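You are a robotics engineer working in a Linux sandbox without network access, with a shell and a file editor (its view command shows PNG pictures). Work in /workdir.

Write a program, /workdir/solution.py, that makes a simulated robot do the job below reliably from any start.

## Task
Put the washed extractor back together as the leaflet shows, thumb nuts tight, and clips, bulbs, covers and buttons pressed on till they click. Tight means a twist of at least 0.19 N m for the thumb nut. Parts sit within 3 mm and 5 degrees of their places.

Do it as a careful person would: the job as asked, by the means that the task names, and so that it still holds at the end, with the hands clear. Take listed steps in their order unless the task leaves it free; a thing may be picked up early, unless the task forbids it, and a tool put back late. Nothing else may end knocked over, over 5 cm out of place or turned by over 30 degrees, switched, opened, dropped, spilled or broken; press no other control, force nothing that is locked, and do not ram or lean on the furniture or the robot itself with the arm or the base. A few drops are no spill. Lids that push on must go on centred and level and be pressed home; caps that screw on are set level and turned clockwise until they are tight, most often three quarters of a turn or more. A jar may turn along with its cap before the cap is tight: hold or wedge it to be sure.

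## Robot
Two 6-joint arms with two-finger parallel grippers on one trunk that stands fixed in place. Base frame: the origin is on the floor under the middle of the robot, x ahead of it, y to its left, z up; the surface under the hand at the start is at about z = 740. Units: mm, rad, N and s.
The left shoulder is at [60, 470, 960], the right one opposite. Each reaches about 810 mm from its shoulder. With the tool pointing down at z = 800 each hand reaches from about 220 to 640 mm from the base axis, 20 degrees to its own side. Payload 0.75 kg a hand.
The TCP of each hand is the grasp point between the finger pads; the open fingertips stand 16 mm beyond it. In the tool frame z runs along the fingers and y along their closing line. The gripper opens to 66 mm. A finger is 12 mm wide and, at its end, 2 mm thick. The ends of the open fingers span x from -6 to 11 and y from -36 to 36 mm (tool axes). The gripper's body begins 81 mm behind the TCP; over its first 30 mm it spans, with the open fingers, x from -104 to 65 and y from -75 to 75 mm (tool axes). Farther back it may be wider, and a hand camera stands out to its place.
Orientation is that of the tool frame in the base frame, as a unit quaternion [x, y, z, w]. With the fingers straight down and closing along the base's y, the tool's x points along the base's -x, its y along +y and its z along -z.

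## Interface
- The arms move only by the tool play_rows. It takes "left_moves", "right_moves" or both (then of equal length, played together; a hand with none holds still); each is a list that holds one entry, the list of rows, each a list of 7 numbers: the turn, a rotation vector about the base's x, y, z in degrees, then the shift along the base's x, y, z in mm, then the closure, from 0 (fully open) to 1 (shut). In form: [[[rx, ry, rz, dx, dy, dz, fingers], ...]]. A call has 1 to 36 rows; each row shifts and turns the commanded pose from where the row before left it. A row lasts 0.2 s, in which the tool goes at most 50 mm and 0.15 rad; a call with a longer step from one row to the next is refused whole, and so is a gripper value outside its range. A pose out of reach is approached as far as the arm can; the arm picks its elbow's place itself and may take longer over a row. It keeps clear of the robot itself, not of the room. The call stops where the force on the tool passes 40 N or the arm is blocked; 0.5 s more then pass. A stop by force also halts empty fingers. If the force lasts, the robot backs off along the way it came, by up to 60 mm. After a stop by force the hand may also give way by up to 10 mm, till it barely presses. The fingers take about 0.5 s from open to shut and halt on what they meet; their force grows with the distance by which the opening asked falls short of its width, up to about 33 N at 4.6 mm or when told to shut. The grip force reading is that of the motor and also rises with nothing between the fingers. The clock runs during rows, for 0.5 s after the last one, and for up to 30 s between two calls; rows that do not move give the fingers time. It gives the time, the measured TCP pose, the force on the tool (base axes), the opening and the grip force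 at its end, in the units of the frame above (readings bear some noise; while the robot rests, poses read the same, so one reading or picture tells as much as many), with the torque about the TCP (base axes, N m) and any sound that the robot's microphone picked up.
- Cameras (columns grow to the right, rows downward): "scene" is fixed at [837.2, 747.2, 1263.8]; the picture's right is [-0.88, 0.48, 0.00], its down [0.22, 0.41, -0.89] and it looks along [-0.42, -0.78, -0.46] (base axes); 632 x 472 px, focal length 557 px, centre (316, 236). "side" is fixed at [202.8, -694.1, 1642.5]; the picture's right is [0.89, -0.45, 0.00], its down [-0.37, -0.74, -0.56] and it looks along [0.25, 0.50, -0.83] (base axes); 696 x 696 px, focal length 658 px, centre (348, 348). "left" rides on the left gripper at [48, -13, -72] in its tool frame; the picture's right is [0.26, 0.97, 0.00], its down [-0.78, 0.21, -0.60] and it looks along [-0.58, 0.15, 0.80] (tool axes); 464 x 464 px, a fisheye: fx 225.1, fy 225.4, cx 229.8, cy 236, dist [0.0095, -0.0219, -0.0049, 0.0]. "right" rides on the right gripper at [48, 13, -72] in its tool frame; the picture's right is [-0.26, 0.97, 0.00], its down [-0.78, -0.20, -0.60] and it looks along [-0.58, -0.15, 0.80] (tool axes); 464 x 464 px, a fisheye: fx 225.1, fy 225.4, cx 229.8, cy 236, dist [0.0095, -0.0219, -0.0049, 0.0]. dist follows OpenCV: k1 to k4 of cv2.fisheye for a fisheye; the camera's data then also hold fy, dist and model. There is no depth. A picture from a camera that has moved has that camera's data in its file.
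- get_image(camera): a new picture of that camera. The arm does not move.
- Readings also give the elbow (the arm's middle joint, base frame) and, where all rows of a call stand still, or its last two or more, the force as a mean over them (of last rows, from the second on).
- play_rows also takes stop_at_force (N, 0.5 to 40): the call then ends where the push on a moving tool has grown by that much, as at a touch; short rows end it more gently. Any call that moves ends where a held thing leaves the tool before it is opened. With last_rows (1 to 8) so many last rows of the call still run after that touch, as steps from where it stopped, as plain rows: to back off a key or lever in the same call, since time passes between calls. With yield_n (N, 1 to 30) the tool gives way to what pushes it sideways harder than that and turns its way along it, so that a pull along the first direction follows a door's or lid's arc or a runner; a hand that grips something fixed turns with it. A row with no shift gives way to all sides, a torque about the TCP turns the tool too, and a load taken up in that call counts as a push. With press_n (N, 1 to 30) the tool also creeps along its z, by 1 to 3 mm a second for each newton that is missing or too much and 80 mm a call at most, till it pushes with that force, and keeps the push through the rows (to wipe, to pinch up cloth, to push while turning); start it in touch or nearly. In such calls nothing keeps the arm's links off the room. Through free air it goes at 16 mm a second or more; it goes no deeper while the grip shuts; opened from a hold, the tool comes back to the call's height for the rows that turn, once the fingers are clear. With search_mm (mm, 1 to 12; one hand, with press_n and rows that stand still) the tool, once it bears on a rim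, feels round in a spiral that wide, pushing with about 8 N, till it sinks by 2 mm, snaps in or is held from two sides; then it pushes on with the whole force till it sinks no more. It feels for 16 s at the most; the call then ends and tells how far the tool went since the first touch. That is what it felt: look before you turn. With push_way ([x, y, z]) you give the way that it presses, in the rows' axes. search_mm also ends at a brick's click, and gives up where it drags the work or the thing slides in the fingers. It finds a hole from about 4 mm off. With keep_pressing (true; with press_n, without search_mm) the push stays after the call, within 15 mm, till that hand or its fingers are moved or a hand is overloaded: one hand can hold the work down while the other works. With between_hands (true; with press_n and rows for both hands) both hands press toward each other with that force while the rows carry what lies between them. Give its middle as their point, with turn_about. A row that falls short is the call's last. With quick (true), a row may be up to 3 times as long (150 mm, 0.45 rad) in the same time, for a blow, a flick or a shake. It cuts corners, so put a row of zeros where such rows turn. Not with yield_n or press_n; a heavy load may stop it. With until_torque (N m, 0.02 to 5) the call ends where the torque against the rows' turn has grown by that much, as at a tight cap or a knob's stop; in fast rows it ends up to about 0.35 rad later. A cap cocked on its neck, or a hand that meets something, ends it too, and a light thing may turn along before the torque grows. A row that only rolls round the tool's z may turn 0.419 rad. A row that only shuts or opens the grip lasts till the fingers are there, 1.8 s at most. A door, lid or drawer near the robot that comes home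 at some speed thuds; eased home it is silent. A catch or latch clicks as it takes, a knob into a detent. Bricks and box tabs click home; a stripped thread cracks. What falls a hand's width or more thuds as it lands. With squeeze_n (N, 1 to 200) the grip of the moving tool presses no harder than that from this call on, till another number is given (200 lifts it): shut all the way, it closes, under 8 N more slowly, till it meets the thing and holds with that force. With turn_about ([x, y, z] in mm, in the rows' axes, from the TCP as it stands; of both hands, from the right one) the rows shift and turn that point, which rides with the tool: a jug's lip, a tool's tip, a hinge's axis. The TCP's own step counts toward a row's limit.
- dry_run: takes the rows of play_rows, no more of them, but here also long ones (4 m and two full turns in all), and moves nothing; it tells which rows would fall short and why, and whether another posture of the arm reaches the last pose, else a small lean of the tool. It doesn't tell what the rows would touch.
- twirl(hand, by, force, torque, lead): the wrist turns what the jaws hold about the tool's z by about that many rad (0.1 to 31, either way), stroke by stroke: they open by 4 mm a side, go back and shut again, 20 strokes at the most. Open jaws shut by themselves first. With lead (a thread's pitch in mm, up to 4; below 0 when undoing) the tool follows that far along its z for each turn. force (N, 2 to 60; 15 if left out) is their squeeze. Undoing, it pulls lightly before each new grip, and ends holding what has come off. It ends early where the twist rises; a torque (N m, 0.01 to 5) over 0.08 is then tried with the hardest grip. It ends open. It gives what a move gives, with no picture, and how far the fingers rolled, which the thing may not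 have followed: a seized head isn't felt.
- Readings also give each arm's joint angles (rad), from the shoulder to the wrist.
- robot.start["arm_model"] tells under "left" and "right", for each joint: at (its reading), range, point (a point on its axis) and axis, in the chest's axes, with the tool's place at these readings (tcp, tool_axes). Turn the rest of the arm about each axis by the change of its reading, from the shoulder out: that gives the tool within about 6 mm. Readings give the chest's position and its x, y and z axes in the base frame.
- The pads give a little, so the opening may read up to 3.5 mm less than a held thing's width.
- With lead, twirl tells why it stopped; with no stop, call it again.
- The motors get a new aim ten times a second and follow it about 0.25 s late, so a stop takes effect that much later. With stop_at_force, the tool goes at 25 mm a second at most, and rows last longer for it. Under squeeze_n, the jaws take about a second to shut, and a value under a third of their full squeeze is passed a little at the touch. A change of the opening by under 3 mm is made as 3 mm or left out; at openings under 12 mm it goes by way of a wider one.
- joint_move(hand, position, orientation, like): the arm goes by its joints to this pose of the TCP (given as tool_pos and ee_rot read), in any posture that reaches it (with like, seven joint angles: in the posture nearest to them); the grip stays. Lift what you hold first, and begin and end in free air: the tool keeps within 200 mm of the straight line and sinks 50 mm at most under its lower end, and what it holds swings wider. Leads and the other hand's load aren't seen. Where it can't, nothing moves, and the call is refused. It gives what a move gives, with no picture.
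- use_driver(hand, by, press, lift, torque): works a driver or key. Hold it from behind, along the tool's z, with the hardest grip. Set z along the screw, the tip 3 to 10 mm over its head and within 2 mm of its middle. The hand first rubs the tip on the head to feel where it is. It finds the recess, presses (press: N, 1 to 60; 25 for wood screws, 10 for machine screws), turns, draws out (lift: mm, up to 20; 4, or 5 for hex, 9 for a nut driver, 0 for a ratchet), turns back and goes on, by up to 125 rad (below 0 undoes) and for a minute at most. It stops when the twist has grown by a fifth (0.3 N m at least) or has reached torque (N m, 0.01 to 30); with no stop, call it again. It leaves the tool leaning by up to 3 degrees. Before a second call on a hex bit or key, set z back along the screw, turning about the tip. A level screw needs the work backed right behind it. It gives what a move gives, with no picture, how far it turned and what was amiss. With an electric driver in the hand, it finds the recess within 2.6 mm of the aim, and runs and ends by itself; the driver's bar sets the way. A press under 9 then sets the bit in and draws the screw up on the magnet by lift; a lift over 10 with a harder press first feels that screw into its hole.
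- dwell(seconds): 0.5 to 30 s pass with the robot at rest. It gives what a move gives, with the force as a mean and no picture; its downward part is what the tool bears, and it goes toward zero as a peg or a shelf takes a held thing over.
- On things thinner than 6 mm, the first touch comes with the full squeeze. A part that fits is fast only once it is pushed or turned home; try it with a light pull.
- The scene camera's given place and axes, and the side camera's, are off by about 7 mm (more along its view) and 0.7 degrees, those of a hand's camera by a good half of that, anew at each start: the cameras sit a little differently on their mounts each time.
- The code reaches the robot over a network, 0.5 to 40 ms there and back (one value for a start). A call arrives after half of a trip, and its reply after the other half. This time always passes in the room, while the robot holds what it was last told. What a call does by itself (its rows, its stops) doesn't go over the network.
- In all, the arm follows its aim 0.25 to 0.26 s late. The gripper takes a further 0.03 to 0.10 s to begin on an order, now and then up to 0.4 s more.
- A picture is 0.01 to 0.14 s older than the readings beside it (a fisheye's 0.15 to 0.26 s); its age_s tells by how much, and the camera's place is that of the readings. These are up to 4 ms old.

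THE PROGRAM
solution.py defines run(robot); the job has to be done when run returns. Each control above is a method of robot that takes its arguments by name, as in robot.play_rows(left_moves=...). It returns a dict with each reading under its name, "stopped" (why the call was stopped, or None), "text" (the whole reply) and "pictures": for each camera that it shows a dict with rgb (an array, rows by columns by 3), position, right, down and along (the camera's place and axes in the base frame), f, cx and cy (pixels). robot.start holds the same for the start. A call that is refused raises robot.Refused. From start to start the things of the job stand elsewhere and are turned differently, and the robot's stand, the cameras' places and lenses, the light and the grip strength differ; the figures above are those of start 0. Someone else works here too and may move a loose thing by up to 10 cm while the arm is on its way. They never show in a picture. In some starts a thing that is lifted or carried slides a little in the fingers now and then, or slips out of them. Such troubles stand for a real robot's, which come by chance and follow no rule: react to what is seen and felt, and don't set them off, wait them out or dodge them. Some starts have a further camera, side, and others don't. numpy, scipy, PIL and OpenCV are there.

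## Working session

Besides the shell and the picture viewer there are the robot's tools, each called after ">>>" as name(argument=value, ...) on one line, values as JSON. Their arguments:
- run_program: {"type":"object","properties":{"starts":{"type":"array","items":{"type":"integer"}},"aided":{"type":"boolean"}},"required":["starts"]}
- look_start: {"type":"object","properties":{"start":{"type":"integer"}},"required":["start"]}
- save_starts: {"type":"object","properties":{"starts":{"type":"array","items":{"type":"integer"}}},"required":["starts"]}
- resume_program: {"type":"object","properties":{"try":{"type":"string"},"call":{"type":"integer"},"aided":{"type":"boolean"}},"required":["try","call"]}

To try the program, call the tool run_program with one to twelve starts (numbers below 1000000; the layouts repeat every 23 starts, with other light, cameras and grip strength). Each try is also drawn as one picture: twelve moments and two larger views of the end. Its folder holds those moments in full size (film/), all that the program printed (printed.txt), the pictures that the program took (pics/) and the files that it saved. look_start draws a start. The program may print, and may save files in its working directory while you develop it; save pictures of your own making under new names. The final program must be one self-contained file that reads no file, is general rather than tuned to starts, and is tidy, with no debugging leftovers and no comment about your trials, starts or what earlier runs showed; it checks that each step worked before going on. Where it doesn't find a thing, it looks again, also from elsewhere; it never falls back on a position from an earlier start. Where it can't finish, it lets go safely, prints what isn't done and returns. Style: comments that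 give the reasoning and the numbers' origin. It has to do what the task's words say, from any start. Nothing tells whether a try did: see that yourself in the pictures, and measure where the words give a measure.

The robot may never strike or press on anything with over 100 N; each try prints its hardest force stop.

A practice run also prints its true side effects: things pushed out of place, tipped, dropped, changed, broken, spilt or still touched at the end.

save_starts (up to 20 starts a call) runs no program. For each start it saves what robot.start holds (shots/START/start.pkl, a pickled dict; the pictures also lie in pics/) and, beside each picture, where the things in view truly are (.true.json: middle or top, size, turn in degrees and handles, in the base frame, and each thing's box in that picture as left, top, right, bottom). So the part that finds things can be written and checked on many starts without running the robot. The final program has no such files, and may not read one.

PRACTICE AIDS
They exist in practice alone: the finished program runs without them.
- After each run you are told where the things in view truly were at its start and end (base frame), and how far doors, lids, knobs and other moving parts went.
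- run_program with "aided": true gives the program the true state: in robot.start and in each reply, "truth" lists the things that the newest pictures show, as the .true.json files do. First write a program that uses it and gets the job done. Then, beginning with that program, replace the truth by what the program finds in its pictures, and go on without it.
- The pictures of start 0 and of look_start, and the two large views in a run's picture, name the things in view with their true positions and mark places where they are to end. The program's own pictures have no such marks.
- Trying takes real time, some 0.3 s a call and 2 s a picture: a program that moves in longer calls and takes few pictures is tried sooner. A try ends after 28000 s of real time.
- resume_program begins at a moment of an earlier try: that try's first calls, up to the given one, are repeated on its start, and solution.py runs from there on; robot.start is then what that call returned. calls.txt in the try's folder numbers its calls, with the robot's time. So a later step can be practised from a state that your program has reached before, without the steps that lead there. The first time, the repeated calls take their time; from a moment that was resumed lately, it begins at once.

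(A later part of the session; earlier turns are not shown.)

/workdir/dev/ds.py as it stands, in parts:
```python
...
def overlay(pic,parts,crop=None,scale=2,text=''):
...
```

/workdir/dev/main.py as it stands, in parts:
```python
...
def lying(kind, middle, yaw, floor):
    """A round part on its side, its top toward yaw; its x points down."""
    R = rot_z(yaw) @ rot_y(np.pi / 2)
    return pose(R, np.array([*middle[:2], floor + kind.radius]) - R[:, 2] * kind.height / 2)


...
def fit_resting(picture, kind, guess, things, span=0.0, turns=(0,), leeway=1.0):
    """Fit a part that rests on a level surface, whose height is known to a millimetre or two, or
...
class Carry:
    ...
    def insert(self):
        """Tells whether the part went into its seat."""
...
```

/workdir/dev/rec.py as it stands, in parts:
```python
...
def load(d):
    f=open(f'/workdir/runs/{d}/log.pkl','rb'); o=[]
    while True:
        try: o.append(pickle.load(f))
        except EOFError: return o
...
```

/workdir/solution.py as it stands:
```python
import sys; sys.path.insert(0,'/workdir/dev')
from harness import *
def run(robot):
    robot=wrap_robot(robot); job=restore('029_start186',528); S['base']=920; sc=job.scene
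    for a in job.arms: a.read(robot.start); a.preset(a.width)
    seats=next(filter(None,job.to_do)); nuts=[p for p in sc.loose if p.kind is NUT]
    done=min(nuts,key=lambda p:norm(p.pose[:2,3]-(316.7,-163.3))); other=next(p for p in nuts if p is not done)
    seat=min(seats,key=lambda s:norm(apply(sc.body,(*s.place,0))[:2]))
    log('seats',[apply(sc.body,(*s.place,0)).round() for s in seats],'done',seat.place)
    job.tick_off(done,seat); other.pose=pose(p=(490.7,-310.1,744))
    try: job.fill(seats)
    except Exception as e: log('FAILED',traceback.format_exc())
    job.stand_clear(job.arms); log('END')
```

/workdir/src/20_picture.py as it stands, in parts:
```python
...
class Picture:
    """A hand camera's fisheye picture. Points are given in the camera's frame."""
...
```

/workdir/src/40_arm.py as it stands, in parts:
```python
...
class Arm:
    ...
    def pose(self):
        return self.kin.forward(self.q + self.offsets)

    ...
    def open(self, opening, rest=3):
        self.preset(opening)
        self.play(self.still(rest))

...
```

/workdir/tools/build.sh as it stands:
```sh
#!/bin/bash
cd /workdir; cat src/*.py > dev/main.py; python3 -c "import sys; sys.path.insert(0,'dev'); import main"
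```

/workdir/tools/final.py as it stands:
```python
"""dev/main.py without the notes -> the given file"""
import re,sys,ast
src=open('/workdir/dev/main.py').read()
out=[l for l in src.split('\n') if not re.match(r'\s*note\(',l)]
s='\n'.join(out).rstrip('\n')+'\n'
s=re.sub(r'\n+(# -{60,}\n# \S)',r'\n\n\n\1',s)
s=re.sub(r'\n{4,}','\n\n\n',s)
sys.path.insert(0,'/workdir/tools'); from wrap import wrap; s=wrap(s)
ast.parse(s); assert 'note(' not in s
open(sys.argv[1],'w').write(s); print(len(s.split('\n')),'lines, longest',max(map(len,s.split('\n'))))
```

```bash
cd /workdir && bash tools/build.sh && python3 tools/final.py solution.py && python3 tools/unused.py solution.py; rm -rf src_bak_032; cp -r src src_bak_032; cp solution.py data/final_032.py; (cd /tmp && python3 -c "
import importlib.util as u; s=u.spec_from_file_location('s','/workdir/solution.py'); m=u.module_from_spec(s); s.loader.exec_module(m); print('ok',m.run)"); grep -n -E "open\(|import " solution.py | grep -v -E "arm\.open|def open" ; tail -45 solution.py
```

```text
2825 lines, longest 120
ok <function run at 0x7f1972ac6b60>
13:import copy
14:import dataclasses
15:import functools
16:import itertools
17:import re
19:import cv2
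20:import numpy as np
21:from scipy.optimize import least_squares
22:from scipy.spatial.transform import Rotation
2679:    def reopen(self, kind, place):
2712:                self.reopen(BULB, seat.place)

    def tidy_up(self):
        for _ in range(5):
            try:
                if not self.push_back():
                    break
            except Setback as reason:
                print("trying again:", reason)
        if norm(self.home - self.scene.body[:3, 3]) > 45:
            raise GiveUp("the extractor isn't back in its place")

    def fill(self, seats):
        for _ in range(8 + 4 * len(seats)):
            try:
                self.advance(next(filter(None, self.to_do)))  # an earlier step may have come undone
            except Setback as reason:
                print("trying again:", reason)
            if not seats:
                return
        raise GiveUp(f"too many setbacks with the {seats[0].kind.name}")

    def empty_hands(self):
        """Put down on the spot what a hand still holds. The stop is set over the joints' friction."""
        for arm in self.arms:
            if arm.closure == 1 and arm.width > 3:
                arm.play([[0, 0, 0, 0, 0, -7, 1]] * 36, stop_at_force=18)
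                arm.relax()
                arm.open(arm.width + 12)
                arm.line(raised(arm.pose, 35))


def run(robot):
    job = Job(robot)
    try:
        job.look_round()
        for seats in job.to_do:
            job.fill(seats)
        job.tidy_up()
        print("the extractor is together")
    except (GiveUp, robot.Refused) as reason:
        left = [seat.kind.name for seats in job.to_do for seat in seats] or ["sliding the extractor back"]
        print(f"stopped: {reason}; not done:", ", ".join(left))
        job.empty_hands()
    if job.scene:
        job.stand_clear(job.arms)
```

>>> run_program(starts=[207,208,209,210,211,212,213,214,215,216,217,218])

```text
start 207: the program ran to its end; ended at 2112 s after 1454 calls; force stops 0; side effects: none; picture: runs/032_start207/film.png
truly, at the start (base frame, mm): countertop extractor middle [480.0, -145.0, 773.0], turned -91.0 degrees; fan impeller middle [352.0, 250.0, 758.0], turned -90.0 degrees; fan guard middle [387.0, -522.0, 754.0], turned -90.0 degrees; charcoal filter middle [570.0, 250.0, 755.0], turned -90.0 degrees; grease filter middle [570.0, 135.0, 755.0], turned -90.0 degrees; charcoal filter middle [570.0, -410.0, 755.0], turned -90.0 degrees; grease filter middle [570.0, -525.0, 755.0], turned -90.0 degrees; grease cup middle [462.0, 260.0, 760.0], turned -90.0 degrees; thumb nut middle [470.0, 160.0, 751.0], turned -90.0 degrees; thumb nut middle [470.0, -435.0, 751.0], turned -90.0 degrees; thumb nut middle [390.0, -427.0, 751.0], turned -140.0 degrees; filter clip middle [378.0, 376.0, 749.0], turned 174.0 degrees; plug-in bulb middle [516.0, 370.0, 748.0], turned 169.0 degrees; lamp cover middle [349.0, 96.0, 761.0], turned 105.0 degrees; filter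 clip middle [268.0, -407.0, 749.0], turned 112.0 degrees; plug-in bulb middle [286.0, -337.0, 748.0], turned -28.0 degrees
truly, at the end (base frame, mm): countertop extractor middle [475.0, -151.0, 773.0], turned -91.0 degrees; fan impeller middle [508.0, -152.0, 770.0], turned -151.0 degrees; fan guard middle [507.0, -152.0, 802.0], turned -91.0 degrees; charcoal filter middle [511.0, -30.0, 771.0], turned 89.0 degrees; grease filter middle [509.0, -32.0, 796.0], turned 89.0 degrees; charcoal filter middle [506.0, -270.0, 771.0], turned -91.0 degrees; grease filter middle [506.0, -271.0, 796.0], turned -91.0 degrees; grease cup middle [391.0, -212.0, 790.0], turned -91.0 degrees; thumb nut middle [572.0, -153.0, 803.0], turned 179.0 degrees; thumb nut middle [507.0, -151.0, 781.0], turned -102.0 degrees; thumb nut middle [442.0, -150.0, 803.0], turned 156.0 degrees; filter clip middle [444.0, -30.0, 802.0], turned -126.0 degrees; plug-in bulb middle [395.0, -1.0, 807.0], turned -163.0 degrees; lamp cover middle [395.0, -1.0, 810.0], turned 119.0 degrees; filter clip middle [440.0, -270.0, 802.0], turned 125.0 degrees; plug-in bulb middle [389.0, -297.0, 807.0], turned -13.0 degrees
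trying again: the thumb nut slipped out
trying again: the grease filter doesn't go in
the extractor is together

start 208: the program ran to its end; ended at 2505 s after 1855 calls; force stops 0; side effects: none; picture: runs/032_start208/film.png
truly, at the start (base frame, mm): countertop extractor middle [459.0, 13.0, 773.0], turned -92.0 degrees; fan impeller middle [352.0, 400.0, 758.0], turned -90.0 degrees; fan guard middle [427.0, -401.0, 754.0], turned -92.0 degrees; charcoal filter middle [570.0, 400.0, 755.0], turned -90.0 degrees; grease filter middle [570.0, 285.0, 755.0], turned -90.0 degrees; charcoal filter middle [614.0, -295.0, 755.0], turned -92.0 degrees; grease filter middle [610.0, -409.0, 755.0], turned -92.0 degrees; grease cup middle [462.0, 410.0, 760.0], turned -90.0 degrees; thumb nut middle [470.0, 310.0, 751.0], turned -90.0 degrees; thumb nut middle [519.0, -294.0, 751.0], turned 46.0 degrees; thumb nut middle [298.0, -274.0, 747.0], turned -90.0 degrees; filter clip middle [470.0, 252.0, 753.0], turned -90.0 degrees; plug-in bulb middle [630.0, 176.0, 748.0], turned -142.0 degrees; lamp cover middle [401.0, 529.0, 757.0], turned 113.0 degrees; filter clip middle [297.0, -79.0, 749.0], turned -24.0 degrees; plug-in bulb middle [300.0, 115.0, 748.0], turned -45.0 degrees
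truly, at the end (base frame, mm): countertop extractor middle [458.0, 17.0, 773.0], turned -91.0 degrees; fan impeller middle [490.0, 17.0, 770.0], turned 163.0 degrees; fan guard middle [490.0, 17.0, 802.0], turned 89.0 degrees; charcoal filter middle [494.0, 135.0, 771.0], turned 89.0 degrees; grease filter middle [494.0, 137.0, 796.0], turned 89.0 degrees; charcoal filter middle [487.0, -103.0, 771.0], turned -91.0 degrees; grease filter middle [487.0, -104.0, 796.0], turned -91.0 degrees; grease cup middle [372.0, -42.0, 790.0], turned -91.0 degrees; thumb nut middle [490.0, 16.0, 781.0], turned -158.0 degrees; thumb nut middle [425.0, 18.0, 803.0], turned 55.0 degrees; thumb nut middle [555.0, 15.0, 803.0], turned 4.0 degrees; filter clip middle [428.0, 138.0, 802.0], turned -107.0 degrees; plug-in bulb middle [379.0, 167.0, 807.0], turned -36.0 degrees; lamp cover middle [379.0, 167.0, 810.0], turned 51.0 degrees; filter clip middle [423.0, -102.0, 802.0], turned 5.0 degrees; plug-in bulb middle [372.0, -129.0, 807.0], turned 10.0 degrees
trying again: the charcoal filter doesn't go in
trying again: the bulb has moved
the extractor is together

start 209: the program ran to its end; ended at 2336 s after 1761 calls; force stops 0; side effects: none; picture: runs/032_start209/film.png
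truly, at the start (base frame, mm): countertop extractor middle [518.0, -52.0, 773.0], turned -91.0 degrees; fan impeller middle [402.0, 350.0, 758.0], turned -90.0 degrees; fan guard middle [437.0, -422.0, 754.0], turned -90.0 degrees; charcoal filter middle [620.0, 350.0, 755.0], turned -90.0 degrees; grease filter middle [620.0, 235.0, 755.0], turned -90.0 degrees; charcoal filter middle [620.0, -310.0, 755.0], turned -90.0 degrees; grease filter middle [620.0, -425.0, 755.0], turned -90.0 degrees; grease cup middle [553.0, 444.0, 756.0], turned 39.0 degrees; thumb nut middle [474.0, 247.0, 751.0], turned 27.0 degrees; thumb nut middle [478.0, -321.0, 751.0], turned 103.0 degrees; thumb nut middle [320.0, -165.0, 747.0], turned 65.0 degrees; filter clip middle [348.0, 60.0, 749.0], turned 111.0 degrees; plug-in bulb middle [494.0, 193.0, 752.0], turned -155.0 degrees; lamp cover middle [387.0, 202.0, 761.0], turned -90.0 degrees; filter clip middle [503.0, -571.0, 749.0], turned 155.0 degrees; plug-in bulb middle [321.0, -22.0, 748.0], turned 12.0 degrees
truly, at the end (base frame, mm): countertop extractor middle [523.0, -51.0, 773.0], turned -91.0 degrees; fan impeller middle [555.0, -52.0, 770.0], turned -93.0 degrees; fan guard middle [556.0, -51.0, 802.0], turned 89.0 degrees; charcoal filter middle [559.0, 67.0, 771.0], turned -91.0 degrees; grease filter middle [559.0, 67.0, 796.0], turned -91.0 degrees; charcoal filter middle [554.0, -171.0, 771.0], turned -91.0 degrees; grease filter middle [554.0, -171.0, 796.0], turned -91.0 degrees; grease cup middle [440.0, -110.0, 790.0], turned -91.0 degrees; thumb nut middle [620.0, -54.0, 803.0], turned -103.0 degrees; thumb nut middle [555.0, -52.0, 781.0], turned 48.0 degrees; thumb nut middle [490.0, -50.0, 803.0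], turned 37.0 degrees; filter clip middle [493.0, 70.0, 802.0], turned 124.0 degrees; plug-in bulb middle [444.0, 99.0, 807.0], turned -81.0 degrees; lamp cover middle [444.0, 99.0, 810.0], turned -77.0 degrees; filter clip middle [487.0, -170.0, 802.0], turned -163.0 degrees; plug-in bulb middle [437.0, -197.0, 807.0], turned 38.0 degrees
the extractor is together

start 210: the program ran to its end; ended at 2205 s after 1508 calls; force stops 2, the hardest at 40 N; side effects: none; picture: runs/032_start210/film.png
truly, at the start (base frame, mm): countertop extractor middle [465.0, -79.0, 773.0], turned -90.0 degrees; fan impeller middle [352.0, 300.0, 758.0], turned -90.0 degrees; fan guard middle [387.0, -457.0, 754.0], turned -90.0 degrees; charcoal filter middle [570.0, 300.0, 755.0], turned -90.0 degrees; grease filter middle [570.0, 185.0, 755.0], turned -90.0 degrees; charcoal filter middle [569.0, -344.0, 755.0], turned -90.0 degrees; grease filter middle [570.0, -459.0, 755.0], turned -90.0 degrees; grease cup middle [462.0, 310.0, 760.0], turned -90.0 degrees; thumb nut middle [470.0, 210.0, 751.0], turned -90.0 degrees; thumb nut middle [470.0, -369.0, 751.0], turned -90.0 degrees; thumb nut middle [314.0, -375.0, 751.0], turned -90.0 degrees; filter clip middle [470.0, 152.0, 753.0], turned -90.0 degrees; plug-in bulb middle [680.0, 366.0, 748.0], turned 22.0 degrees; lamp cover middle [474.0, 404.0, 757.0], turned 99.0 degrees; filter clip middle [294.0, -182.0, 749.0], turned 146.0 degrees; plug-in bulb middle [263.0, -395.0, 748.0], turned 96.0 degrees
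truly, at the end (base frame, mm): countertop extractor middle [458.0, -87.0, 773.0], turned -91.0 degrees; fan impeller middle [489.0, -88.0, 770.0], turned -142.0 degrees; fan guard middle [490.0, -87.0, 802.0], turned -91.0 degrees; charcoal filter middle [491.0, 34.0, 771.0], turned -91.0 degrees; grease filter middle [492.0, 32.0, 796.0], turned -91.0 degrees; charcoal filter middle [490.0, -206.0, 771.0], turned -91.0 degrees; grease filter middle [489.0, -207.0, 796.0], turned -91.0 degrees; grease cup middle [372.0, -150.0, 790.0], turned 90.0 degrees; thumb nut middle [555.0, -88.0, 803.0], turned 177.0 degrees; thumb nut middle [490.0, -88.0, 781.0], turned -81.0 degrees; thumb nut middle [425.0, -87.0, 803.0], turned -147.0 degrees; filter clip middle [426.0, 33.0, 802.0], turned -105.0 degrees; plug-in bulb middle [376.0, 62.0, 807.0], turned -42.0 degrees; lamp cover middle [376.0, 62.0, 810.0], turned 69.0 degrees; filter clip middle [423.0, -207.0, 802.0], turned 146.0 degrees; plug-in bulb middle [373.0, -234.0, 807.0], turned 40.0 degrees
trying again: the lamp cover isn't where it was
the extractor is together

start 211: the program ran to its end; ended at 2320 s after 1641 calls; force stops 0; side effects: none; picture: runs/032_start211/film.png
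truly, at the start (base frame, mm): countertop extractor middle [462.0, 10.0, 773.0], turned -90.0 degrees; fan impeller middle [352.0, 400.0, 758.0], turned -90.0 degrees; fan guard middle [380.0, -366.0, 754.0], turned -92.0 degrees; charcoal filter middle [557.0, 382.0, 755.0], turned 92.0 degrees; grease filter middle [570.0, 285.0, 755.0], turned -90.0 degrees; charcoal filter middle [567.0, -260.0, 755.0], turned -92.0 degrees; grease filter middle [563.0, -375.0, 755.0], turned -92.0 degrees; grease cup middle [704.0, 429.0, 756.0], turned 22.0 degrees; thumb nut middle [469.0, 340.0, 751.0], turned 159.0 degrees; thumb nut middle [466.0, -282.0, 751.0], turned -92.0 degrees; thumb nut middle [269.0, -152.0, 747.0], turned -17.0 degrees; filter clip middle [470.0, 252.0, 753.0], turned -90.0 degrees; plug-in bulb middle [296.0, -29.0, 748.0], turned -160.0 degrees; lamp cover middle [337.0, 252.0, 761.0], turned -90.0 degrees; filter clip middle [294.0, -85.0, 749.0], turned -91.0 degrees; plug-in bulb middle [610.0, 36.0, 748.0], turned 161.0 degrees
truly, at the end (base frame, mm): countertop extractor middle [459.0, 19.0, 773.0], turned -86.0 degrees; fan impeller middle [491.0, 22.0, 770.0], turned 169.0 degrees; fan guard middle [491.0, 22.0, 802.0], turned 94.0 degrees; charcoal filter middle [481.0, 142.0, 771.0], turned 94.0 degrees; grease filter middle [482.0, 139.0, 796.0], turned -86.0 degrees; charcoal filter middle [496.0, -100.0, 771.0], turned -86.0 degrees; grease filter middle [496.0, -97.0, 796.0], turned -86.0 degrees; grease cup middle [377.0, -46.0, 790.0], turned -86.0 degrees; thumb nut middle [490.0, 21.0, 781.0], turned 140.0 degrees; thumb nut middle [426.0, 17.0, 803.0], turned -114.0 degrees; thumb nut middle [555.0, 25.0, 803.0],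 turned -9.0 degrees; filter clip middle [418.0, 137.0, 802.0], turned -71.0 degrees; plug-in bulb middle [385.0, -134.0, 807.0], turned 11.0 degrees; lamp cover middle [367.0, 162.0, 810.0], turned -72.0 degrees; filter clip middle [433.0, -103.0, 802.0], turned -101.0 degrees; plug-in bulb middle [367.0, 162.0, 807.0], turned -47.0 degrees
trying again: the green button has moved
the extractor is together

start 212: the program ran to its end; ended at 2186 s after 1459 calls; force stops 0; side effects: none; picture: runs/032_start212/film.png
truly, at the start (base frame, mm): countertop extractor middle [462.0, -90.0, 773.0], turned -90.0 degrees; fan impeller middle [360.0, 294.0, 758.0], turned -91.0 degrees; fan guard middle [432.0, -505.0, 754.0], turned -97.0 degrees; charcoal filter middle [578.0, 290.0, 755.0], turned -91.0 degrees; grease filter middle [575.0, 175.0, 755.0], turned -91.0 degrees; charcoal filter middle [597.0, -401.0, 755.0], turned -110.0 degrees; grease filter middle [613.0, -530.0, 755.0], turned -97.0 degrees; grease cup middle [382.0, 421.0, 756.0], turned 174.0 degrees; thumb nut middle [476.0, 202.0, 751.0], turned -91.0 degrees; thumb nut middle [498.0, -425.0, 751.0], turned -28.0 degrees; thumb nut middle [393.0, -390.0, 751.0], turned -170.0 degrees; filter clip middle [302.0, -19.0, 749.0], turned 92.0 degrees; plug-in bulb middle [303.0, -85.0, 748.0], turned 60.0 degrees; lamp cover middle [458.0, 137.0, 761.0], turned -152.0 degrees; filter clip middle [636.0, -178.0, 749.0], turned -89.0 degrees; plug-in bulb middle [309.0, -191.0, 748.0], turned 15.0 degrees
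truly, at the end (base frame, mm): countertop extractor middle [462.0, -86.0, 773.0], turned -90.0 degrees; fan impeller middle [494.0, -86.0, 770.0], turned -138.0 degrees; fan guard middle [495.0, -85.0, 802.0], turned -90.0 degrees; charcoal filter middle [495.0, 33.0, 771.0], turned -90.0 degrees; grease filter middle [494.0, 34.0, 796.0], turned -90.0 degrees; charcoal filter middle [496.0, -206.0, 771.0], turned -90.0 degrees; grease filter middle [496.0, -205.0, 796.0], turned -90.0 degrees; grease cup middle [381.0, -147.0, 790.0], turned 91.0 degrees; thumb nut middle [559.0, -86.0, 803.0], turned 156.0 degrees; thumb nut middle [494.0, -86.0, 781.0], turned -13.0 degrees; thumb nut middle [429.0, -86.0, 803.0], turned 146.0 degrees; filter clip middle [429.0, -206.0, 802.0], turned 33.0 degrees; plug-in bulb middle [378.0, 62.0, 807.0], turned 4.0 degrees; lamp cover middle [378.0, 62.0, 810.0], turned -122.0 degrees; filter clip middle [429.0, 34.0, 802.0], turned -58.0 degrees; plug-in bulb middle [380.0, -234.0, 806.0], turned -1.0 degrees
trying again: no good grip on the bulb
trying again: the bulb has moved
the extractor is together

start 213: the program ran to its end; ended at 2405 s after 1795 calls; force stops 0; side effects: none; picture: runs/032_start213/film.png
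truly, at the start (base frame, mm): countertop extractor middle [462.0, 10.0, 773.0], turned -90.0 degrees; fan impeller middle [352.0, 400.0, 758.0], turned -90.0 degrees; fan guard middle [413.0, -397.0, 754.0], turned -93.0 degrees; charcoal filter middle [570.0, 400.0, 755.0], turned -90.0 degrees; grease filter middle [570.0, 285.0, 755.0], turned -90.0 degrees; charcoal filter middle [601.0, -294.0, 755.0], turned -93.0 degrees; grease filter middle [595.0, -409.0, 755.0], turned -93.0 degrees; grease cup middle [539.0, 550.0, 756.0], turned 84.0 degrees; thumb nut middle [467.0, 372.0, 751.0], turned 132.0 degrees; thumb nut middle [500.0, -314.0, 751.0], turned -93.0 degrees; thumb nut middle [297.0, -109.0, 747.0], turned 60.0 degrees; filter clip middle [417.0, 504.0, 749.0], turned -21.0 degrees; plug-in bulb middle [757.0, 367.0, 748.0], turned -56.0 degrees; lamp cover middle [444.0, 432.0, 761.0], turned 78.0 degrees; filter clip middle [278.0, -387.0, 749.0], turned 78.0 degrees; plug-in bulb middle [618.0, -75.0, 748.0], turned -48.0 degrees
truly, at the end (base frame, mm): countertop extractor middle [458.0, -2.0, 773.0], turned -94.0 degrees; fan impeller middle [491.0, -3.0, 770.0], turned -18.0 degrees; fan guard middle [490.0, -4.0, 802.0], turned 86.0 degrees; charcoal filter middle [497.0, 118.0, 771.0], turned -94.0 degrees; grease filter middle [497.0, 115.0, 796.0], turned -94.0 degrees; charcoal filter middle [481.0, -122.0, 771.0], turned 86.0 degrees; grease filter middle [481.0, -122.0, 796.0], turned 86.0 degrees; grease cup middle [370.0, -56.0, 790.0], turned -94.0 degrees; thumb nut middle [555.0, -8.0, 803.0], turned -125.0 degrees; thumb nut middle [426.0, 1.0, 803.0], turned -107.0 degrees; thumb nut middle [490.0, -4.0, 781.0],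 turned 46.0 degrees; filter clip middle [434.0, 120.0, 802.0], turned -69.0 degrees; plug-in bulb middle [386.0, 152.0, 807.0], turned 9.0 degrees; lamp cover middle [386.0, 152.0, 810.0], turned 106.0 degrees; filter clip middle [417.0, -119.0, 802.0], turned 104.0 degrees; plug-in bulb middle [365.0, -143.0, 807.0], turned 26.0 degrees
trying again: the charcoal filter doesn't go in
trying again: the bulb has moved
the extractor is together

start 214: the program ran to its end; ended at 2180 s after 1503 calls; force stops 0; side effects: none; picture: runs/032_start214/film.png
truly, at the start (base frame, mm): countertop extractor middle [505.0, -196.0, 773.0], turned -90.0 degrees; fan impeller middle [352.0, 200.0, 758.0], turned -90.0 degrees; fan guard middle [371.0, -557.0, 754.0], turned -2.0 degrees; charcoal filter middle [570.0, 200.0, 755.0], turned -90.0 degrees; grease filter middle [570.0, 85.0, 755.0], turned -90.0 degrees; charcoal filter middle [570.0, -460.0, 755.0], turned -90.0 degrees; grease filter middle [570.0, -575.0, 755.0], turned -90.0 degrees; grease cup middle [523.0, 323.0, 756.0], turned 35.0 degrees; thumb nut middle [462.0, 137.0, 751.0], turned 105.0 degrees; thumb nut middle [470.0, -485.0, 751.0], turned -90.0 degrees; thumb nut middle [322.0, -430.0, 751.0], turned -80.0 degrees; filter clip middle [309.0, -81.0, 749.0], turned -163.0 degrees; plug-in bulb middle [724.0, 275.0, 748.0], turned -10.0 degrees; lamp cover middle [378.0, 53.0, 761.0], turned 155.0 degrees; filter clip middle [295.0, -250.0, 749.0], turned -1.0 degrees; plug-in bulb middle [564.0, -673.0, 748.0], turned 88.0 degrees
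truly, at the end (base frame, mm): countertop extractor middle [507.0, -196.0, 773.0], turned -91.0 degrees; fan impeller middle [539.0, -198.0, 770.0], turned -137.0 degrees; fan guard middle [539.0, -197.0, 802.0], turned 89.0 degrees; charcoal filter middle [538.0, -317.0, 771.0], turned -91.0 degrees; grease filter middle [542.0, -76.0, 796.0], turned -91.0 degrees; charcoal filter middle [541.0, -78.0, 771.0], turned -91.0 degrees; grease filter middle [537.0, -316.0, 796.0], turned -91.0 degrees; grease cup middle [424.0, -258.0, 790.0], turned -91.0 degrees; thumb nut middle [604.0, -198.0, 803.0], turned -8.0 degrees; thumb nut middle [539.0, -197.0, 781.0], turned -99.0 degrees; thumb nut middle [474.0, -196.0, 803.0], turned -151.0 degrees; filter clip middle [476.0, -76.0, 802.0], turned -178.0 degrees; plug-in bulb middle [426.0, -47.0, 807.0], turned 77.0 degrees; lamp cover middle [426.0, -47.0, 810.0], turned 140.0 degrees; filter clip middle [471.0, -316.0, 802.0], turned -33.0 degrees; plug-in bulb middle [421.0, -343.0, 807.0], turned -15.0 degrees
trying again: the bulb has moved
the extractor is together

start 215: the program ran to its end; ended at 2268 s after 1502 calls; force stops 0; side effects: none; picture: runs/032_start215/film.png
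truly, at the start (base frame, mm): countertop extractor middle [455.0, -64.0, 773.0], turned 6.0 degrees; fan impeller middle [440.0, 350.0, 758.0], turned -14.0 degrees; fan guard middle [387.0, -422.0, 754.0], turned -90.0 degrees; charcoal filter middle [570.0, 350.0, 755.0], turned -90.0 degrees; grease filter middle [570.0, 235.0, 755.0], turned -90.0 degrees; charcoal filter middle [570.0, -310.0, 755.0], turned -90.0 degrees; grease filter middle [570.0, -425.0, 755.0], turned -90.0 degrees; grease cup middle [519.0, 465.0, 756.0], turned -159.0 degrees; thumb nut middle [480.0, 232.0, 751.0], turned -16.0 degrees; thumb nut middle [470.0, -335.0, 751.0], turned -90.0 degrees; thumb nut middle [314.0, -340.0, 751.0], turned -90.0 degrees; filter clip middle [344.0, 123.0, 749.0], turned -162.0 degrees; plug-in bulb middle [306.0, 471.0, 748.0], turned -142.0 degrees; lamp cover middle [424.0, 115.0, 757.0], turned -79.0 degrees; filter clip middle [580.0, -529.0, 749.0], turned -73.0 degrees; plug-in bulb middle [262.0, -244.0, 748.0], turned 89.0 degrees
truly, at the end (base frame, mm): countertop extractor middle [443.0, -75.0, 773.0], turned 6.0 degrees; fan impeller middle [439.0, -43.0, 770.0], turned -8.0 degrees; fan guard middle [438.0, -43.0, 802.0], turned 6.0 degrees; charcoal filter middle [321.0, -56.0, 771.0], turned -174.0 degrees; grease filter middle [319.0, -57.0, 796.0], turned -174.0 degrees; charcoal filter middle [558.0, -32.0, 771.0], turned -173.0 degrees; grease filter middle [558.0, -32.0, 796.0], turned 6.0 degrees; grease cup middle [513.0, -149.0, 790.0], turned 6.0 degrees; thumb nut middle [432.0, 21.0, 803.0], turned -68.0 degrees; thumb nut middle [439.0, -43.0, 781.0], turned -95.0 degrees; thumb nut middle [446.0, -108.0, 803.0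], turned -20.0 degrees; filter clip middle [566.0, -95.0, 802.0], turned 174.0 degrees; plug-in bulb middle [599.0, -142.0, 807.0], turned 21.0 degrees; lamp cover middle [305.0, -173.0, 810.0], turned -178.0 degrees; filter clip middle [327.0, -121.0, 802.0], turned -21.0 degrees; plug-in bulb middle [305.0, -173.0, 807.0], turned -128.0 degrees
trying again: the lamp cover doesn't click in this seat
the extractor is together

start 216: the program ran to its end; ended at 2464 s after 1771 calls; force stops 0; side effects: none; picture: runs/032_start216/film.png
truly, at the start (base frame, mm): countertop extractor middle [533.0, -148.0, 773.0], turned -89.0 degrees; fan impeller middle [402.0, 250.0, 758.0], turned -90.0 degrees; fan guard middle [437.0, -522.0, 754.0], turned -90.0 degrees; charcoal filter middle [620.0, 250.0, 755.0], turned -90.0 degrees; grease filter middle [620.0, 135.0, 755.0], turned -90.0 degrees; charcoal filter middle [620.0, -410.0, 755.0], turned -90.0 degrees; grease filter middle [620.0, -525.0, 755.0], turned -90.0 degrees; grease cup middle [605.0, 392.0, 756.0], turned -103.0 degrees; thumb nut middle [503.0, 197.0, 751.0], turned 168.0 degrees; thumb nut middle [469.0, -427.0, 751.0], turned -81.0 degrees; thumb nut middle [585.0, -630.0, 747.0], turned 178.0 degrees; filter clip middle [329.0, 36.0, 749.0], turned 121.0 degrees; plug-in bulb middle [340.0, 347.0, 748.0], turned -109.0 degrees; lamp cover middle [368.0, -75.0, 757.0], turned -67.0 degrees; filter clip middle [318.0, -447.0, 749.0], turned -154.0 degrees; plug-in bulb middle [317.0, -526.0, 748.0], turned -42.0 degrees
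truly, at the end (base frame, mm): countertop extractor middle [527.0, -150.0, 773.0], turned -88.0 degrees; fan impeller middle [559.0, -150.0, 770.0], turned -148.0 degrees; fan guard middle [559.0, -150.0, 802.0], turned -88.0 degrees; charcoal filter middle [554.0, -28.0, 771.0], turned -88.0 degrees; grease filter middle [554.0, -30.0, 796.0], turned -88.0 degrees; charcoal filter middle [561.0, -268.0, 771.0], turned -88.0 degrees; grease filter middle [561.0, -268.0, 796.0], turned -88.0 degrees; grease cup middle [444.0, -213.0, 790.0], turned 92.0 degrees; thumb nut middle [624.0, -147.0, 803.0], turned 50.0 degrees; thumb nut middle [494.0, -151.0, 803.0], turned -120.0 degrees; thumb nut middle [559.0, -149.0, 781.0], turned -160.0 degrees; filter clip middle [491.0, -31.0, 802.0], turned 108.0 degrees; plug-in bulb middle [440.0, -5.0, 807.0], turned -107.0 degrees; lamp cover middle [440.0, -5.0, 810.0], turned -66.0 degrees; filter clip middle [498.0, -271.0, 802.0], turned -124.0 degrees; plug-in bulb middle [448.0, -301.0, 807.0], turned 98.0 degrees
trying again: the lamp cover isn't where it was
the extractor is together

start 217: the program ran to its end; ended at 2538 s after 1804 calls; force stops 0; side effects: none; picture: runs/032_start217/film.png
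truly, at the start (base frame, mm): countertop extractor middle [519.0, -36.0, 773.0], turned -90.0 degrees; fan impeller middle [402.0, 350.0, 758.0], turned -90.0 degrees; fan guard middle [438.0, -450.0, 754.0], turned -89.0 degrees; charcoal filter middle [620.0, 350.0, 755.0], turned -90.0 degrees; grease filter middle [620.0, 235.0, 755.0], turned -90.0 degrees; charcoal filter middle [618.0, -333.0, 755.0], turned -89.0 degrees; grease filter middle [621.0, -448.0, 755.0], turned -89.0 degrees; grease cup middle [512.0, 360.0, 760.0], turned -90.0 degrees; thumb nut middle [520.0, 260.0, 751.0], turned -90.0 degrees; thumb nut middle [456.0, -355.0, 751.0], turned 100.0 degrees; thumb nut middle [405.0, -324.0, 751.0], turned -32.0 degrees; filter clip middle [520.0, 202.0, 753.0], turned -90.0 degrees; plug-in bulb middle [426.0, 229.0, 752.0], turned -70.0 degrees; lamp cover middle [548.0, 497.0, 757.0], turned -73.0 degrees; filter clip middle [518.0, -308.0, 753.0], turned -89.0 degrees; plug-in bulb middle [362.0, -326.0, 752.0], turned 125.0 degrees
truly, at the end (base frame, mm): countertop extractor middle [513.0, -47.0, 773.0], turned -94.0 degrees; fan impeller middle [544.0, -49.0, 770.0], turned -147.0 degrees; fan guard middle [545.0, -50.0, 802.0], turned 85.0 degrees; charcoal filter middle [553.0, 72.0, 771.0], turned -94.0 degrees; grease filter middle [552.0, 69.0, 796.0], turned -94.0 degrees; charcoal filter middle [534.0, -170.0, 771.0], turned -94.0 degrees; grease filter middle [534.0, -167.0, 796.0], turned -94.0 degrees; grease cup middle [423.0, -100.0, 790.0], turned 86.0 degrees; thumb nut middle [480.0, -44.0, 803.0], turned -119.0 degrees; thumb nut middle [545.0, -49.0, 781.0], turned -169.0 degrees; thumb nut middle [610.0, -54.0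, 803.0], turned -93.0 degrees; filter clip middle [489.0, 76.0, 802.0], turned -110.0 degrees; plug-in bulb middle [442.0, 107.0, 807.0], turned -42.0 degrees; lamp cover middle [442.0, 107.0, 810.0], turned -123.0 degrees; filter clip middle [471.0, -164.0, 802.0], turned -64.0 degrees; plug-in bulb middle [419.0, -188.0, 807.0], turned 25.0 degrees
trying again: the green button has moved
the extractor is together

start 218: the program ran to its end; ended at 1277 s after 793 calls; force stops 1, the hardest at 40 N; side effects: none; picture: runs/032_start218/film.png
truly, at the start (base frame, mm): countertop extractor middle [472.0, 65.0, 773.0], turned -87.0 degrees; fan impeller middle [364.0, 447.0, 758.0], turned 101.0 degrees; fan guard middle [402.0, -327.0, 754.0], turned -89.0 degrees; charcoal filter middle [570.0, 450.0, 755.0], turned -90.0 degrees; grease filter middle [570.0, 335.0, 755.0], turned -90.0 degrees; charcoal filter middle [583.0, -212.0, 755.0], turned -89.0 degrees; grease filter middle [585.0, -327.0, 755.0], turned -89.0 degrees; grease cup middle [478.0, 603.0, 756.0], turned 57.0 degrees; thumb nut middle [470.0, 360.0, 751.0], turned -90.0 degrees; thumb nut middle [458.0, -228.0, 751.0], turned -99.0 degrees; thumb nut middle [267.0, -207.0, 747.0], turned -61.0 degrees; filter clip middle [304.0, 221.0, 749.0], turned -166.0 degrees; plug-in bulb middle [490.0, 455.0, 752.0], turned 137.0 degrees; lamp cover middle [320.0, 345.0, 761.0], turned 27.0 degrees; filter clip middle [305.0, -56.0, 749.0], turned -58.0 degrees; plug-in bulb middle [298.0, 113.0, 748.0], turned 112.0 degrees
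truly, at the end (base frame, mm): countertop extractor middle [469.0, 72.0, 773.0], turned -88.0 degrees; fan impeller middle [501.0, 73.0, 770.0], turned 132.0 degrees; fan guard middle [502.0, 72.0, 802.0], turned -88.0 degrees; charcoal filter middle [570.0, 450.0, 755.0], turned -90.0 degrees; grease filter middle [570.0, 335.0, 755.0], turned -90.0 degrees; charcoal filter middle [583.0, -212.0, 755.0], turned -89.0 degrees; grease filter middle [585.0, -327.0, 755.0], turned -89.0 degrees; grease cup middle [478.0, 603.0, 756.0], turned 57.0 degrees; thumb nut middle [501.0, 73.0, 781.0], turned -145.0 degrees; thumb nut middle [436.0, 70.0, 803.0], turned -167.0 degrees; thumb nut middle [458.0, 298.0, 757.0], turned 2.0 degrees; filter clip middle [304.0, 221.0, 749.0], turned -166.0 degrees; plug-in bulb middle [487.0, 452.0, 752.0], turned -133.0 degrees; lamp cover middle [320.0, 345.0, 761.0], turned 27.0 degrees; filter clip middle [305.0, -56.0, 749.0], turned -58.0 degrees; plug-in bulb middle [298.0, 113.0, 748.0], turned 112.0 degrees
trying again: the thumb nut slipped out
trying again: the thumb nut has moved
trying again: the thumb nut has moved
trying again: the thumb nut has moved
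trying again: the thumb nut has moved
trying again: the thumb nut has moved
trying again: the thumb nut has moved
trying again: the thumb nut has moved
trying again: the thumb nut has moved
trying again: the thumb nut has moved
trying again: the thumb nut has moved
trying again: the thumb nut has moved
trying again: the thumb nut has moved
stopped: too many setbacks with the thumb nut; not done: thumb nut, charcoal filter, charcoal filter, grease filter, grease filter, clip, clip, bulb, bulb, lamp cover, lamp cover, grease cup, red button, green button, yellow button
```

```bash
cd /workdir; ls runs/032_start218 runs/032_start218/film; ls runs/032_start218/pics | tail -32 | tr '\n' ' '; python3 -c "
from PIL import Image
im=Image.open('runs/032_start207/film.png'); print(im.size)"; tail -62 runs/032_start218/calls.txt | tr '\n' ';'
```

```text
runs/032_start218:
calls.txt
film
film.png
pics
printed.txt
solution.py

runs/032_start218/film:
00_0s.png
01_35s.png
02_73s.png
03_115s.png
04_196s.png
05_290s.png
06_448s.png
07_614s.png
08_809s.png
09_951s.png
10_1112s.png
11_1277s.png
802_left.json 802_left.png 805_left.json 805_left.png 808_left.json 808_left.png 812_left.json 812_left.png 815_left.json 815_left.png 818_left.json 818_left.png 821_left.json 821_left.png 824_left.json 824_left.png 827_left.json 827_left.png 830_left.json 830_left.png 833_left.json 833_left.png 837_left.json 837_left.png 840_left.json 840_left.png 843_left.json 843_left.png 846_left.json 846_left.png 849_left.json 849_left.png (1280, 1000)
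732 1118.7 s play_rows;733 1119.7 s play_rows;734 1121.0 s play_rows;735 1122.2 s play_rows;736 1130.8 s play_rows;737 1131.9 s dwell;738 1132.0 s get_image;739 1141.0 s play_rows;740 1142.1 s dwell;741 1142.2 s get_image;742 1143.5 s play_rows;743 1144.7 s dwell;744 1144.7 s get_image;745 1155.8 s play_rows;746 1157.0 s dwell;747 1157.0 s get_image;748 1165.9 s play_rows;749 1167.0 s dwell;750 1167.1 s get_image;751 1168.5 s play_rows;752 1169.6 s dwell;753 1169.7 s get_image;754 1180.8 s play_rows;755 1182.0 s dwell;756 1182.0 s get_image;757 1191.0 s play_rows;758 1192.1 s dwell;759 1192.1 s get_image;760 1193.7 s play_rows;761 1194.8 s dwell;762 1194.9 s get_image;763 1206.1 s play_rows;764 1207.2 s dwell;765 1207.2 s get_image;766 1216.0 s play_rows;767 1217.1 s dwell;768 1217.2 s get_image;769 1218.5 s play_rows;770 1219.7 s dwell;771 1219.7 s get_image;772 1231.0 s play_rows;773 1232.2 s dwell;774 1232.2 s get_image;775 1240.9 s play_rows;776 1242.0 s dwell;777 1242.0 s get_image;778 1243.4 s play_rows;779 1244.5 s dwell;780 1244.6 s get_image;781 1255.8 s play_rows;782 1256.9 s dwell;783 1257.0 s get_image;784 1258.3 s play_rows;785 1259.5 s dwell;786 1259.5 s get_image;787 1268.8 s play_rows;788 1270.0 s dwell;789 1270.0 s get_image;790 1271.4 s play_rows;791 1272.5 s dwell;792 1272.5 s get_image;793 1277.0 s play_rows;
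```

View /workdir/runs/032_start218/film.png

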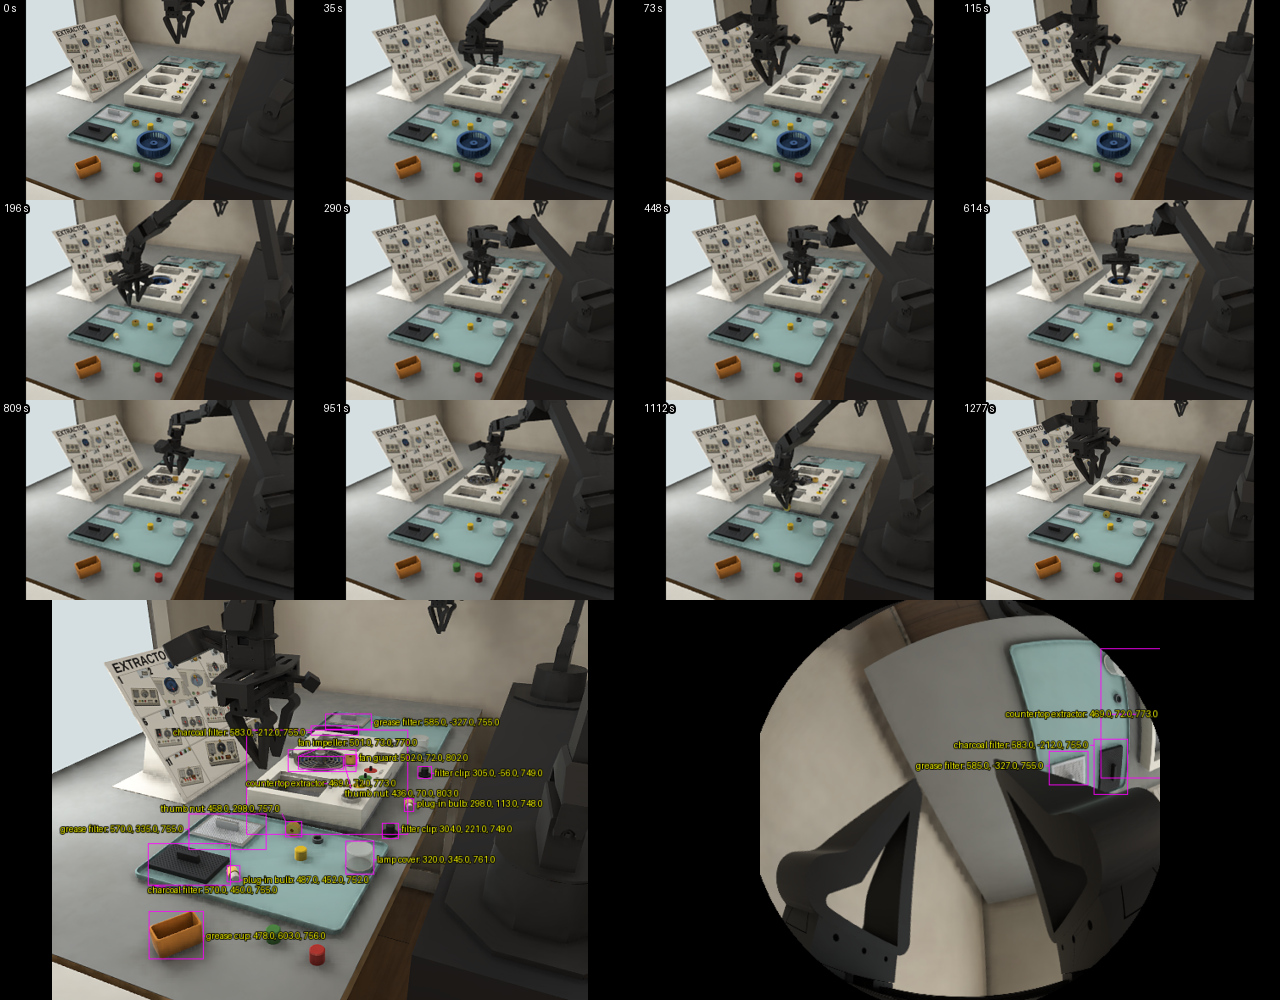

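```bash
cd /workdir && ls runs/032_start218/pics/*.png | tail -30 | xargs -n1 basename | tr '\n' ' '; python3 - <<'EOF'
import cv2,glob,numpy as np,json
fs=sorted(glob.glob('/workdir/runs/032_start218/pics/*_left.png'))[-27:]
ims=[]
for f in fs[:15]:
    im=cv2.imread(f)[40:340,80:380].copy(); cv2.putText(im,f.split('/')[-1][:3],(5,20),0,.6,(0,0,255),2); ims.append(im)
cv2.imwrite('/workdir/v/m1.png',np.vstack([np.hstack(ims[i:i+5]) for i in (0,5,10)]))
print(json.load(open(fs[-1][:-3]+'json')))
EOF
```

```text
730_right.png 733_right.png 740_right.png 753_left.png 756_left.png 763_left.png 766_left.png 769_left.png 772_left.png 775_left.png 782_left.png 793_left.png 796_left.png 799_left.png 802_left.png 805_left.png 808_left.png 812_left.png 815_left.png 818_left.png 821_left.png 824_left.png 827_left.png 830_left.png 833_left.png 837_left.png 840_left.png 843_left.png 846_left.png 849_left.png {'position': [450.5, 338.7, 869.1], 'right': [0.9878, 0.1544, 0.0208], 'down': [0.1135, -0.8044, 0.5831], 'along': [0.1068, -0.5736, -0.8122], 'f': 225.1, 'cx': 229.8, 'cy': 236.0, 'fy': 225.4, 'dist': [0.0095, -0.0219, -0.0049, 0.0], 'model': 'fisheye', 'age_s': 0.21}
```

View /workdir/v/m1.png

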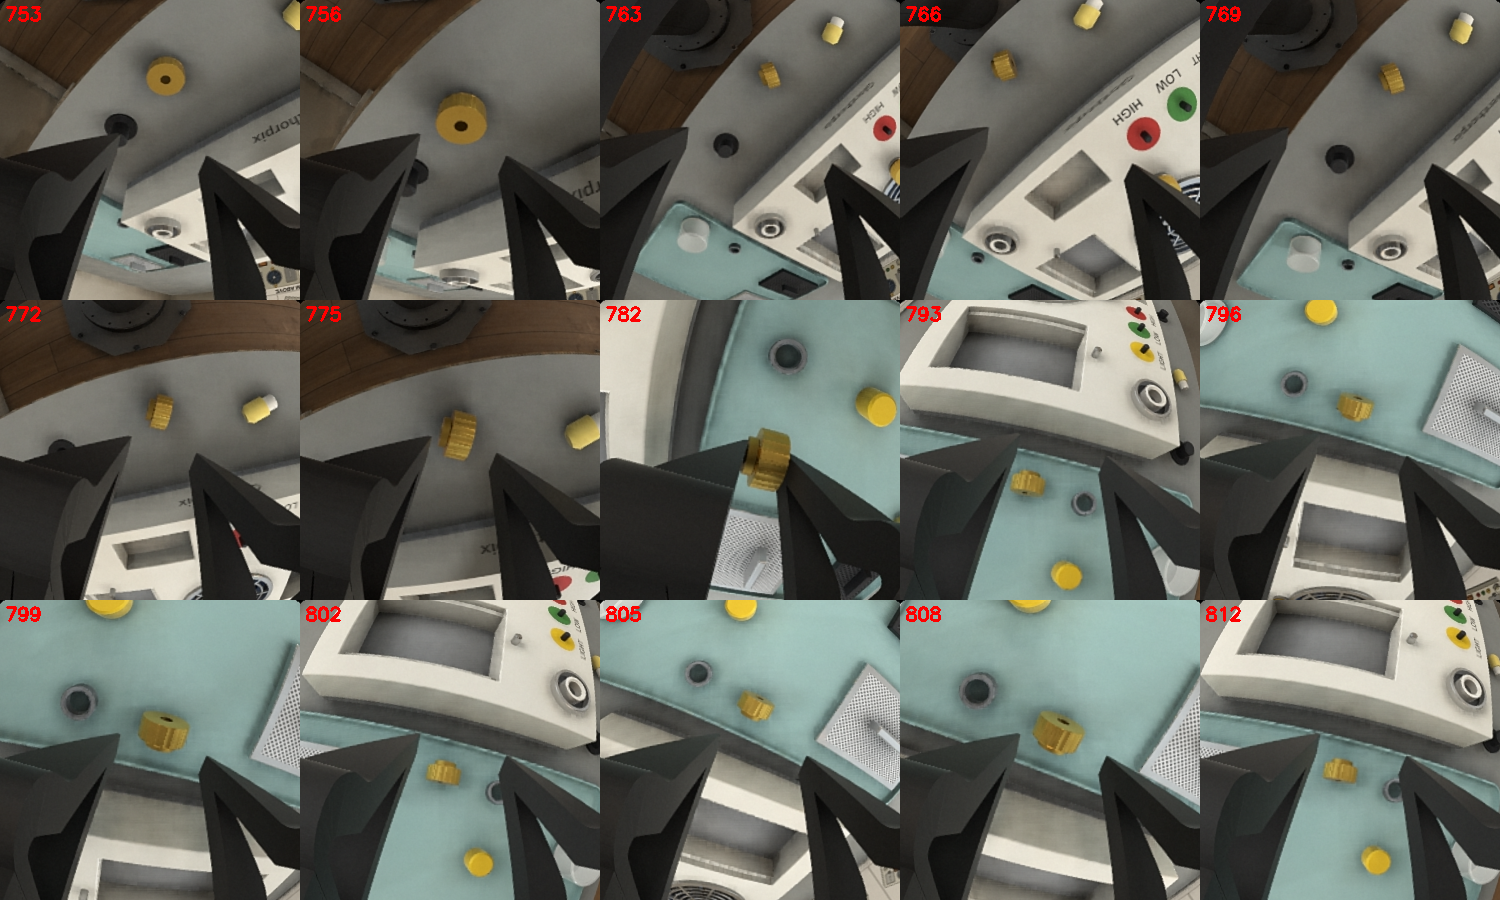

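```bash
cd /workdir && cat > /tmp/d2.py <<'EOF'
import sys,json; sys.path.insert(0,'/workdir/dev')
from ds import *
from PIL import Image
def pic(n):
    f=f'/workdir/runs/032_start218/pics/{n}_left'; d=json.load(open(f+'.json')); d['rgb']=np.array(Image.open(f+'.png').convert('RGB')); p=Picture(d); p.black=30; return p
ims=[]
for n,uv in ((772,(240,152)),(775,(238,175)),(793,(208,222)),(796,(235,148)),(799,(244,172)),(802,(223,212)),(805,(236,147)),(808,(239,173)),(812,(220,210))):
    p=pic(n); p.cast=np.array([1.04,1.01,.95],np.float32); ray=p.pose[:3,:3]@p.ray(uv); eye=p.pose[:3,3]; res=[]
    for dz in (-8,-4,0,4,8):
        z=(752.4 if n<780 else 756.4)+dz; mid=eye+ray*(z-eye[2])/ray[2]
        S=[fit_resting(p,NUT,lying(NUT,mid,a*DEG,z-12.4),[],6,range(-20,21,10),3) for a in (90,270)]
        res.append(S)
    best=[max((r[i] for r in res),key=lambda s:s.merit) for i in (0,1)]
    print(n,' | '.join('%.2f %.2f'%(r[0].merit,r[1].merit) for r in res),[int(np.degrees(np.arctan2(s.pose[1,2],s.pose[0,2]))) for s in best])
    if n in (775,793,796,799,808): ims+= [overlay(p,[(NUT,s.pose)],crop=80,scale=4,text='%d %.2f'%(n,s.merit)) for s in best]
cv2.imwrite('/workdir/v/m1.png',np.vstack([np.hstack(ims[0::2]),np.hstack(ims[1::2])]))
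EOF
python3 /tmp/d2.py
```

```text
772 0.75 0.40 | 0.75 0.40 | 0.75 0.42 | 0.72 0.33 | 0.68 0.29 [58, -105]
775 0.67 0.29 | 0.74 0.30 | 0.73 0.29 | 0.67 0.25 | 0.31 0.22 [58, -107]
793 0.49 0.60 | 0.40 0.60 | 0.33 0.59 | 0.29 0.56 | 0.23 0.54 [87, -88]
796 0.60 0.55 | 0.62 0.57 | 0.54 0.58 | 0.47 0.61 | 0.37 0.56 [87, -93]
799 0.77 0.41 | 0.95 0.54 | 0.95 0.52 | 0.86 0.55 | 0.79 0.36 [86, -93]
802 0.85 0.53 | 0.82 0.46 | 0.53 0.43 | 0.31 0.35 | 0.17 0.20 [88, -79]
805 0.50 0.61 | 0.49 0.61 | 0.47 0.60 | 0.35 0.60 | 0.24 0.56 [86, -93]
808 0.79 0.41 | 0.94 0.44 | 0.97 0.49 | 0.87 0.43 | 0.75 0.26 [86, -92]
812 0.74 0.46 | 0.54 0.41 | 0.35 0.35 | 0.23 0.35 | 0.11 0.29 [88, -79]
```

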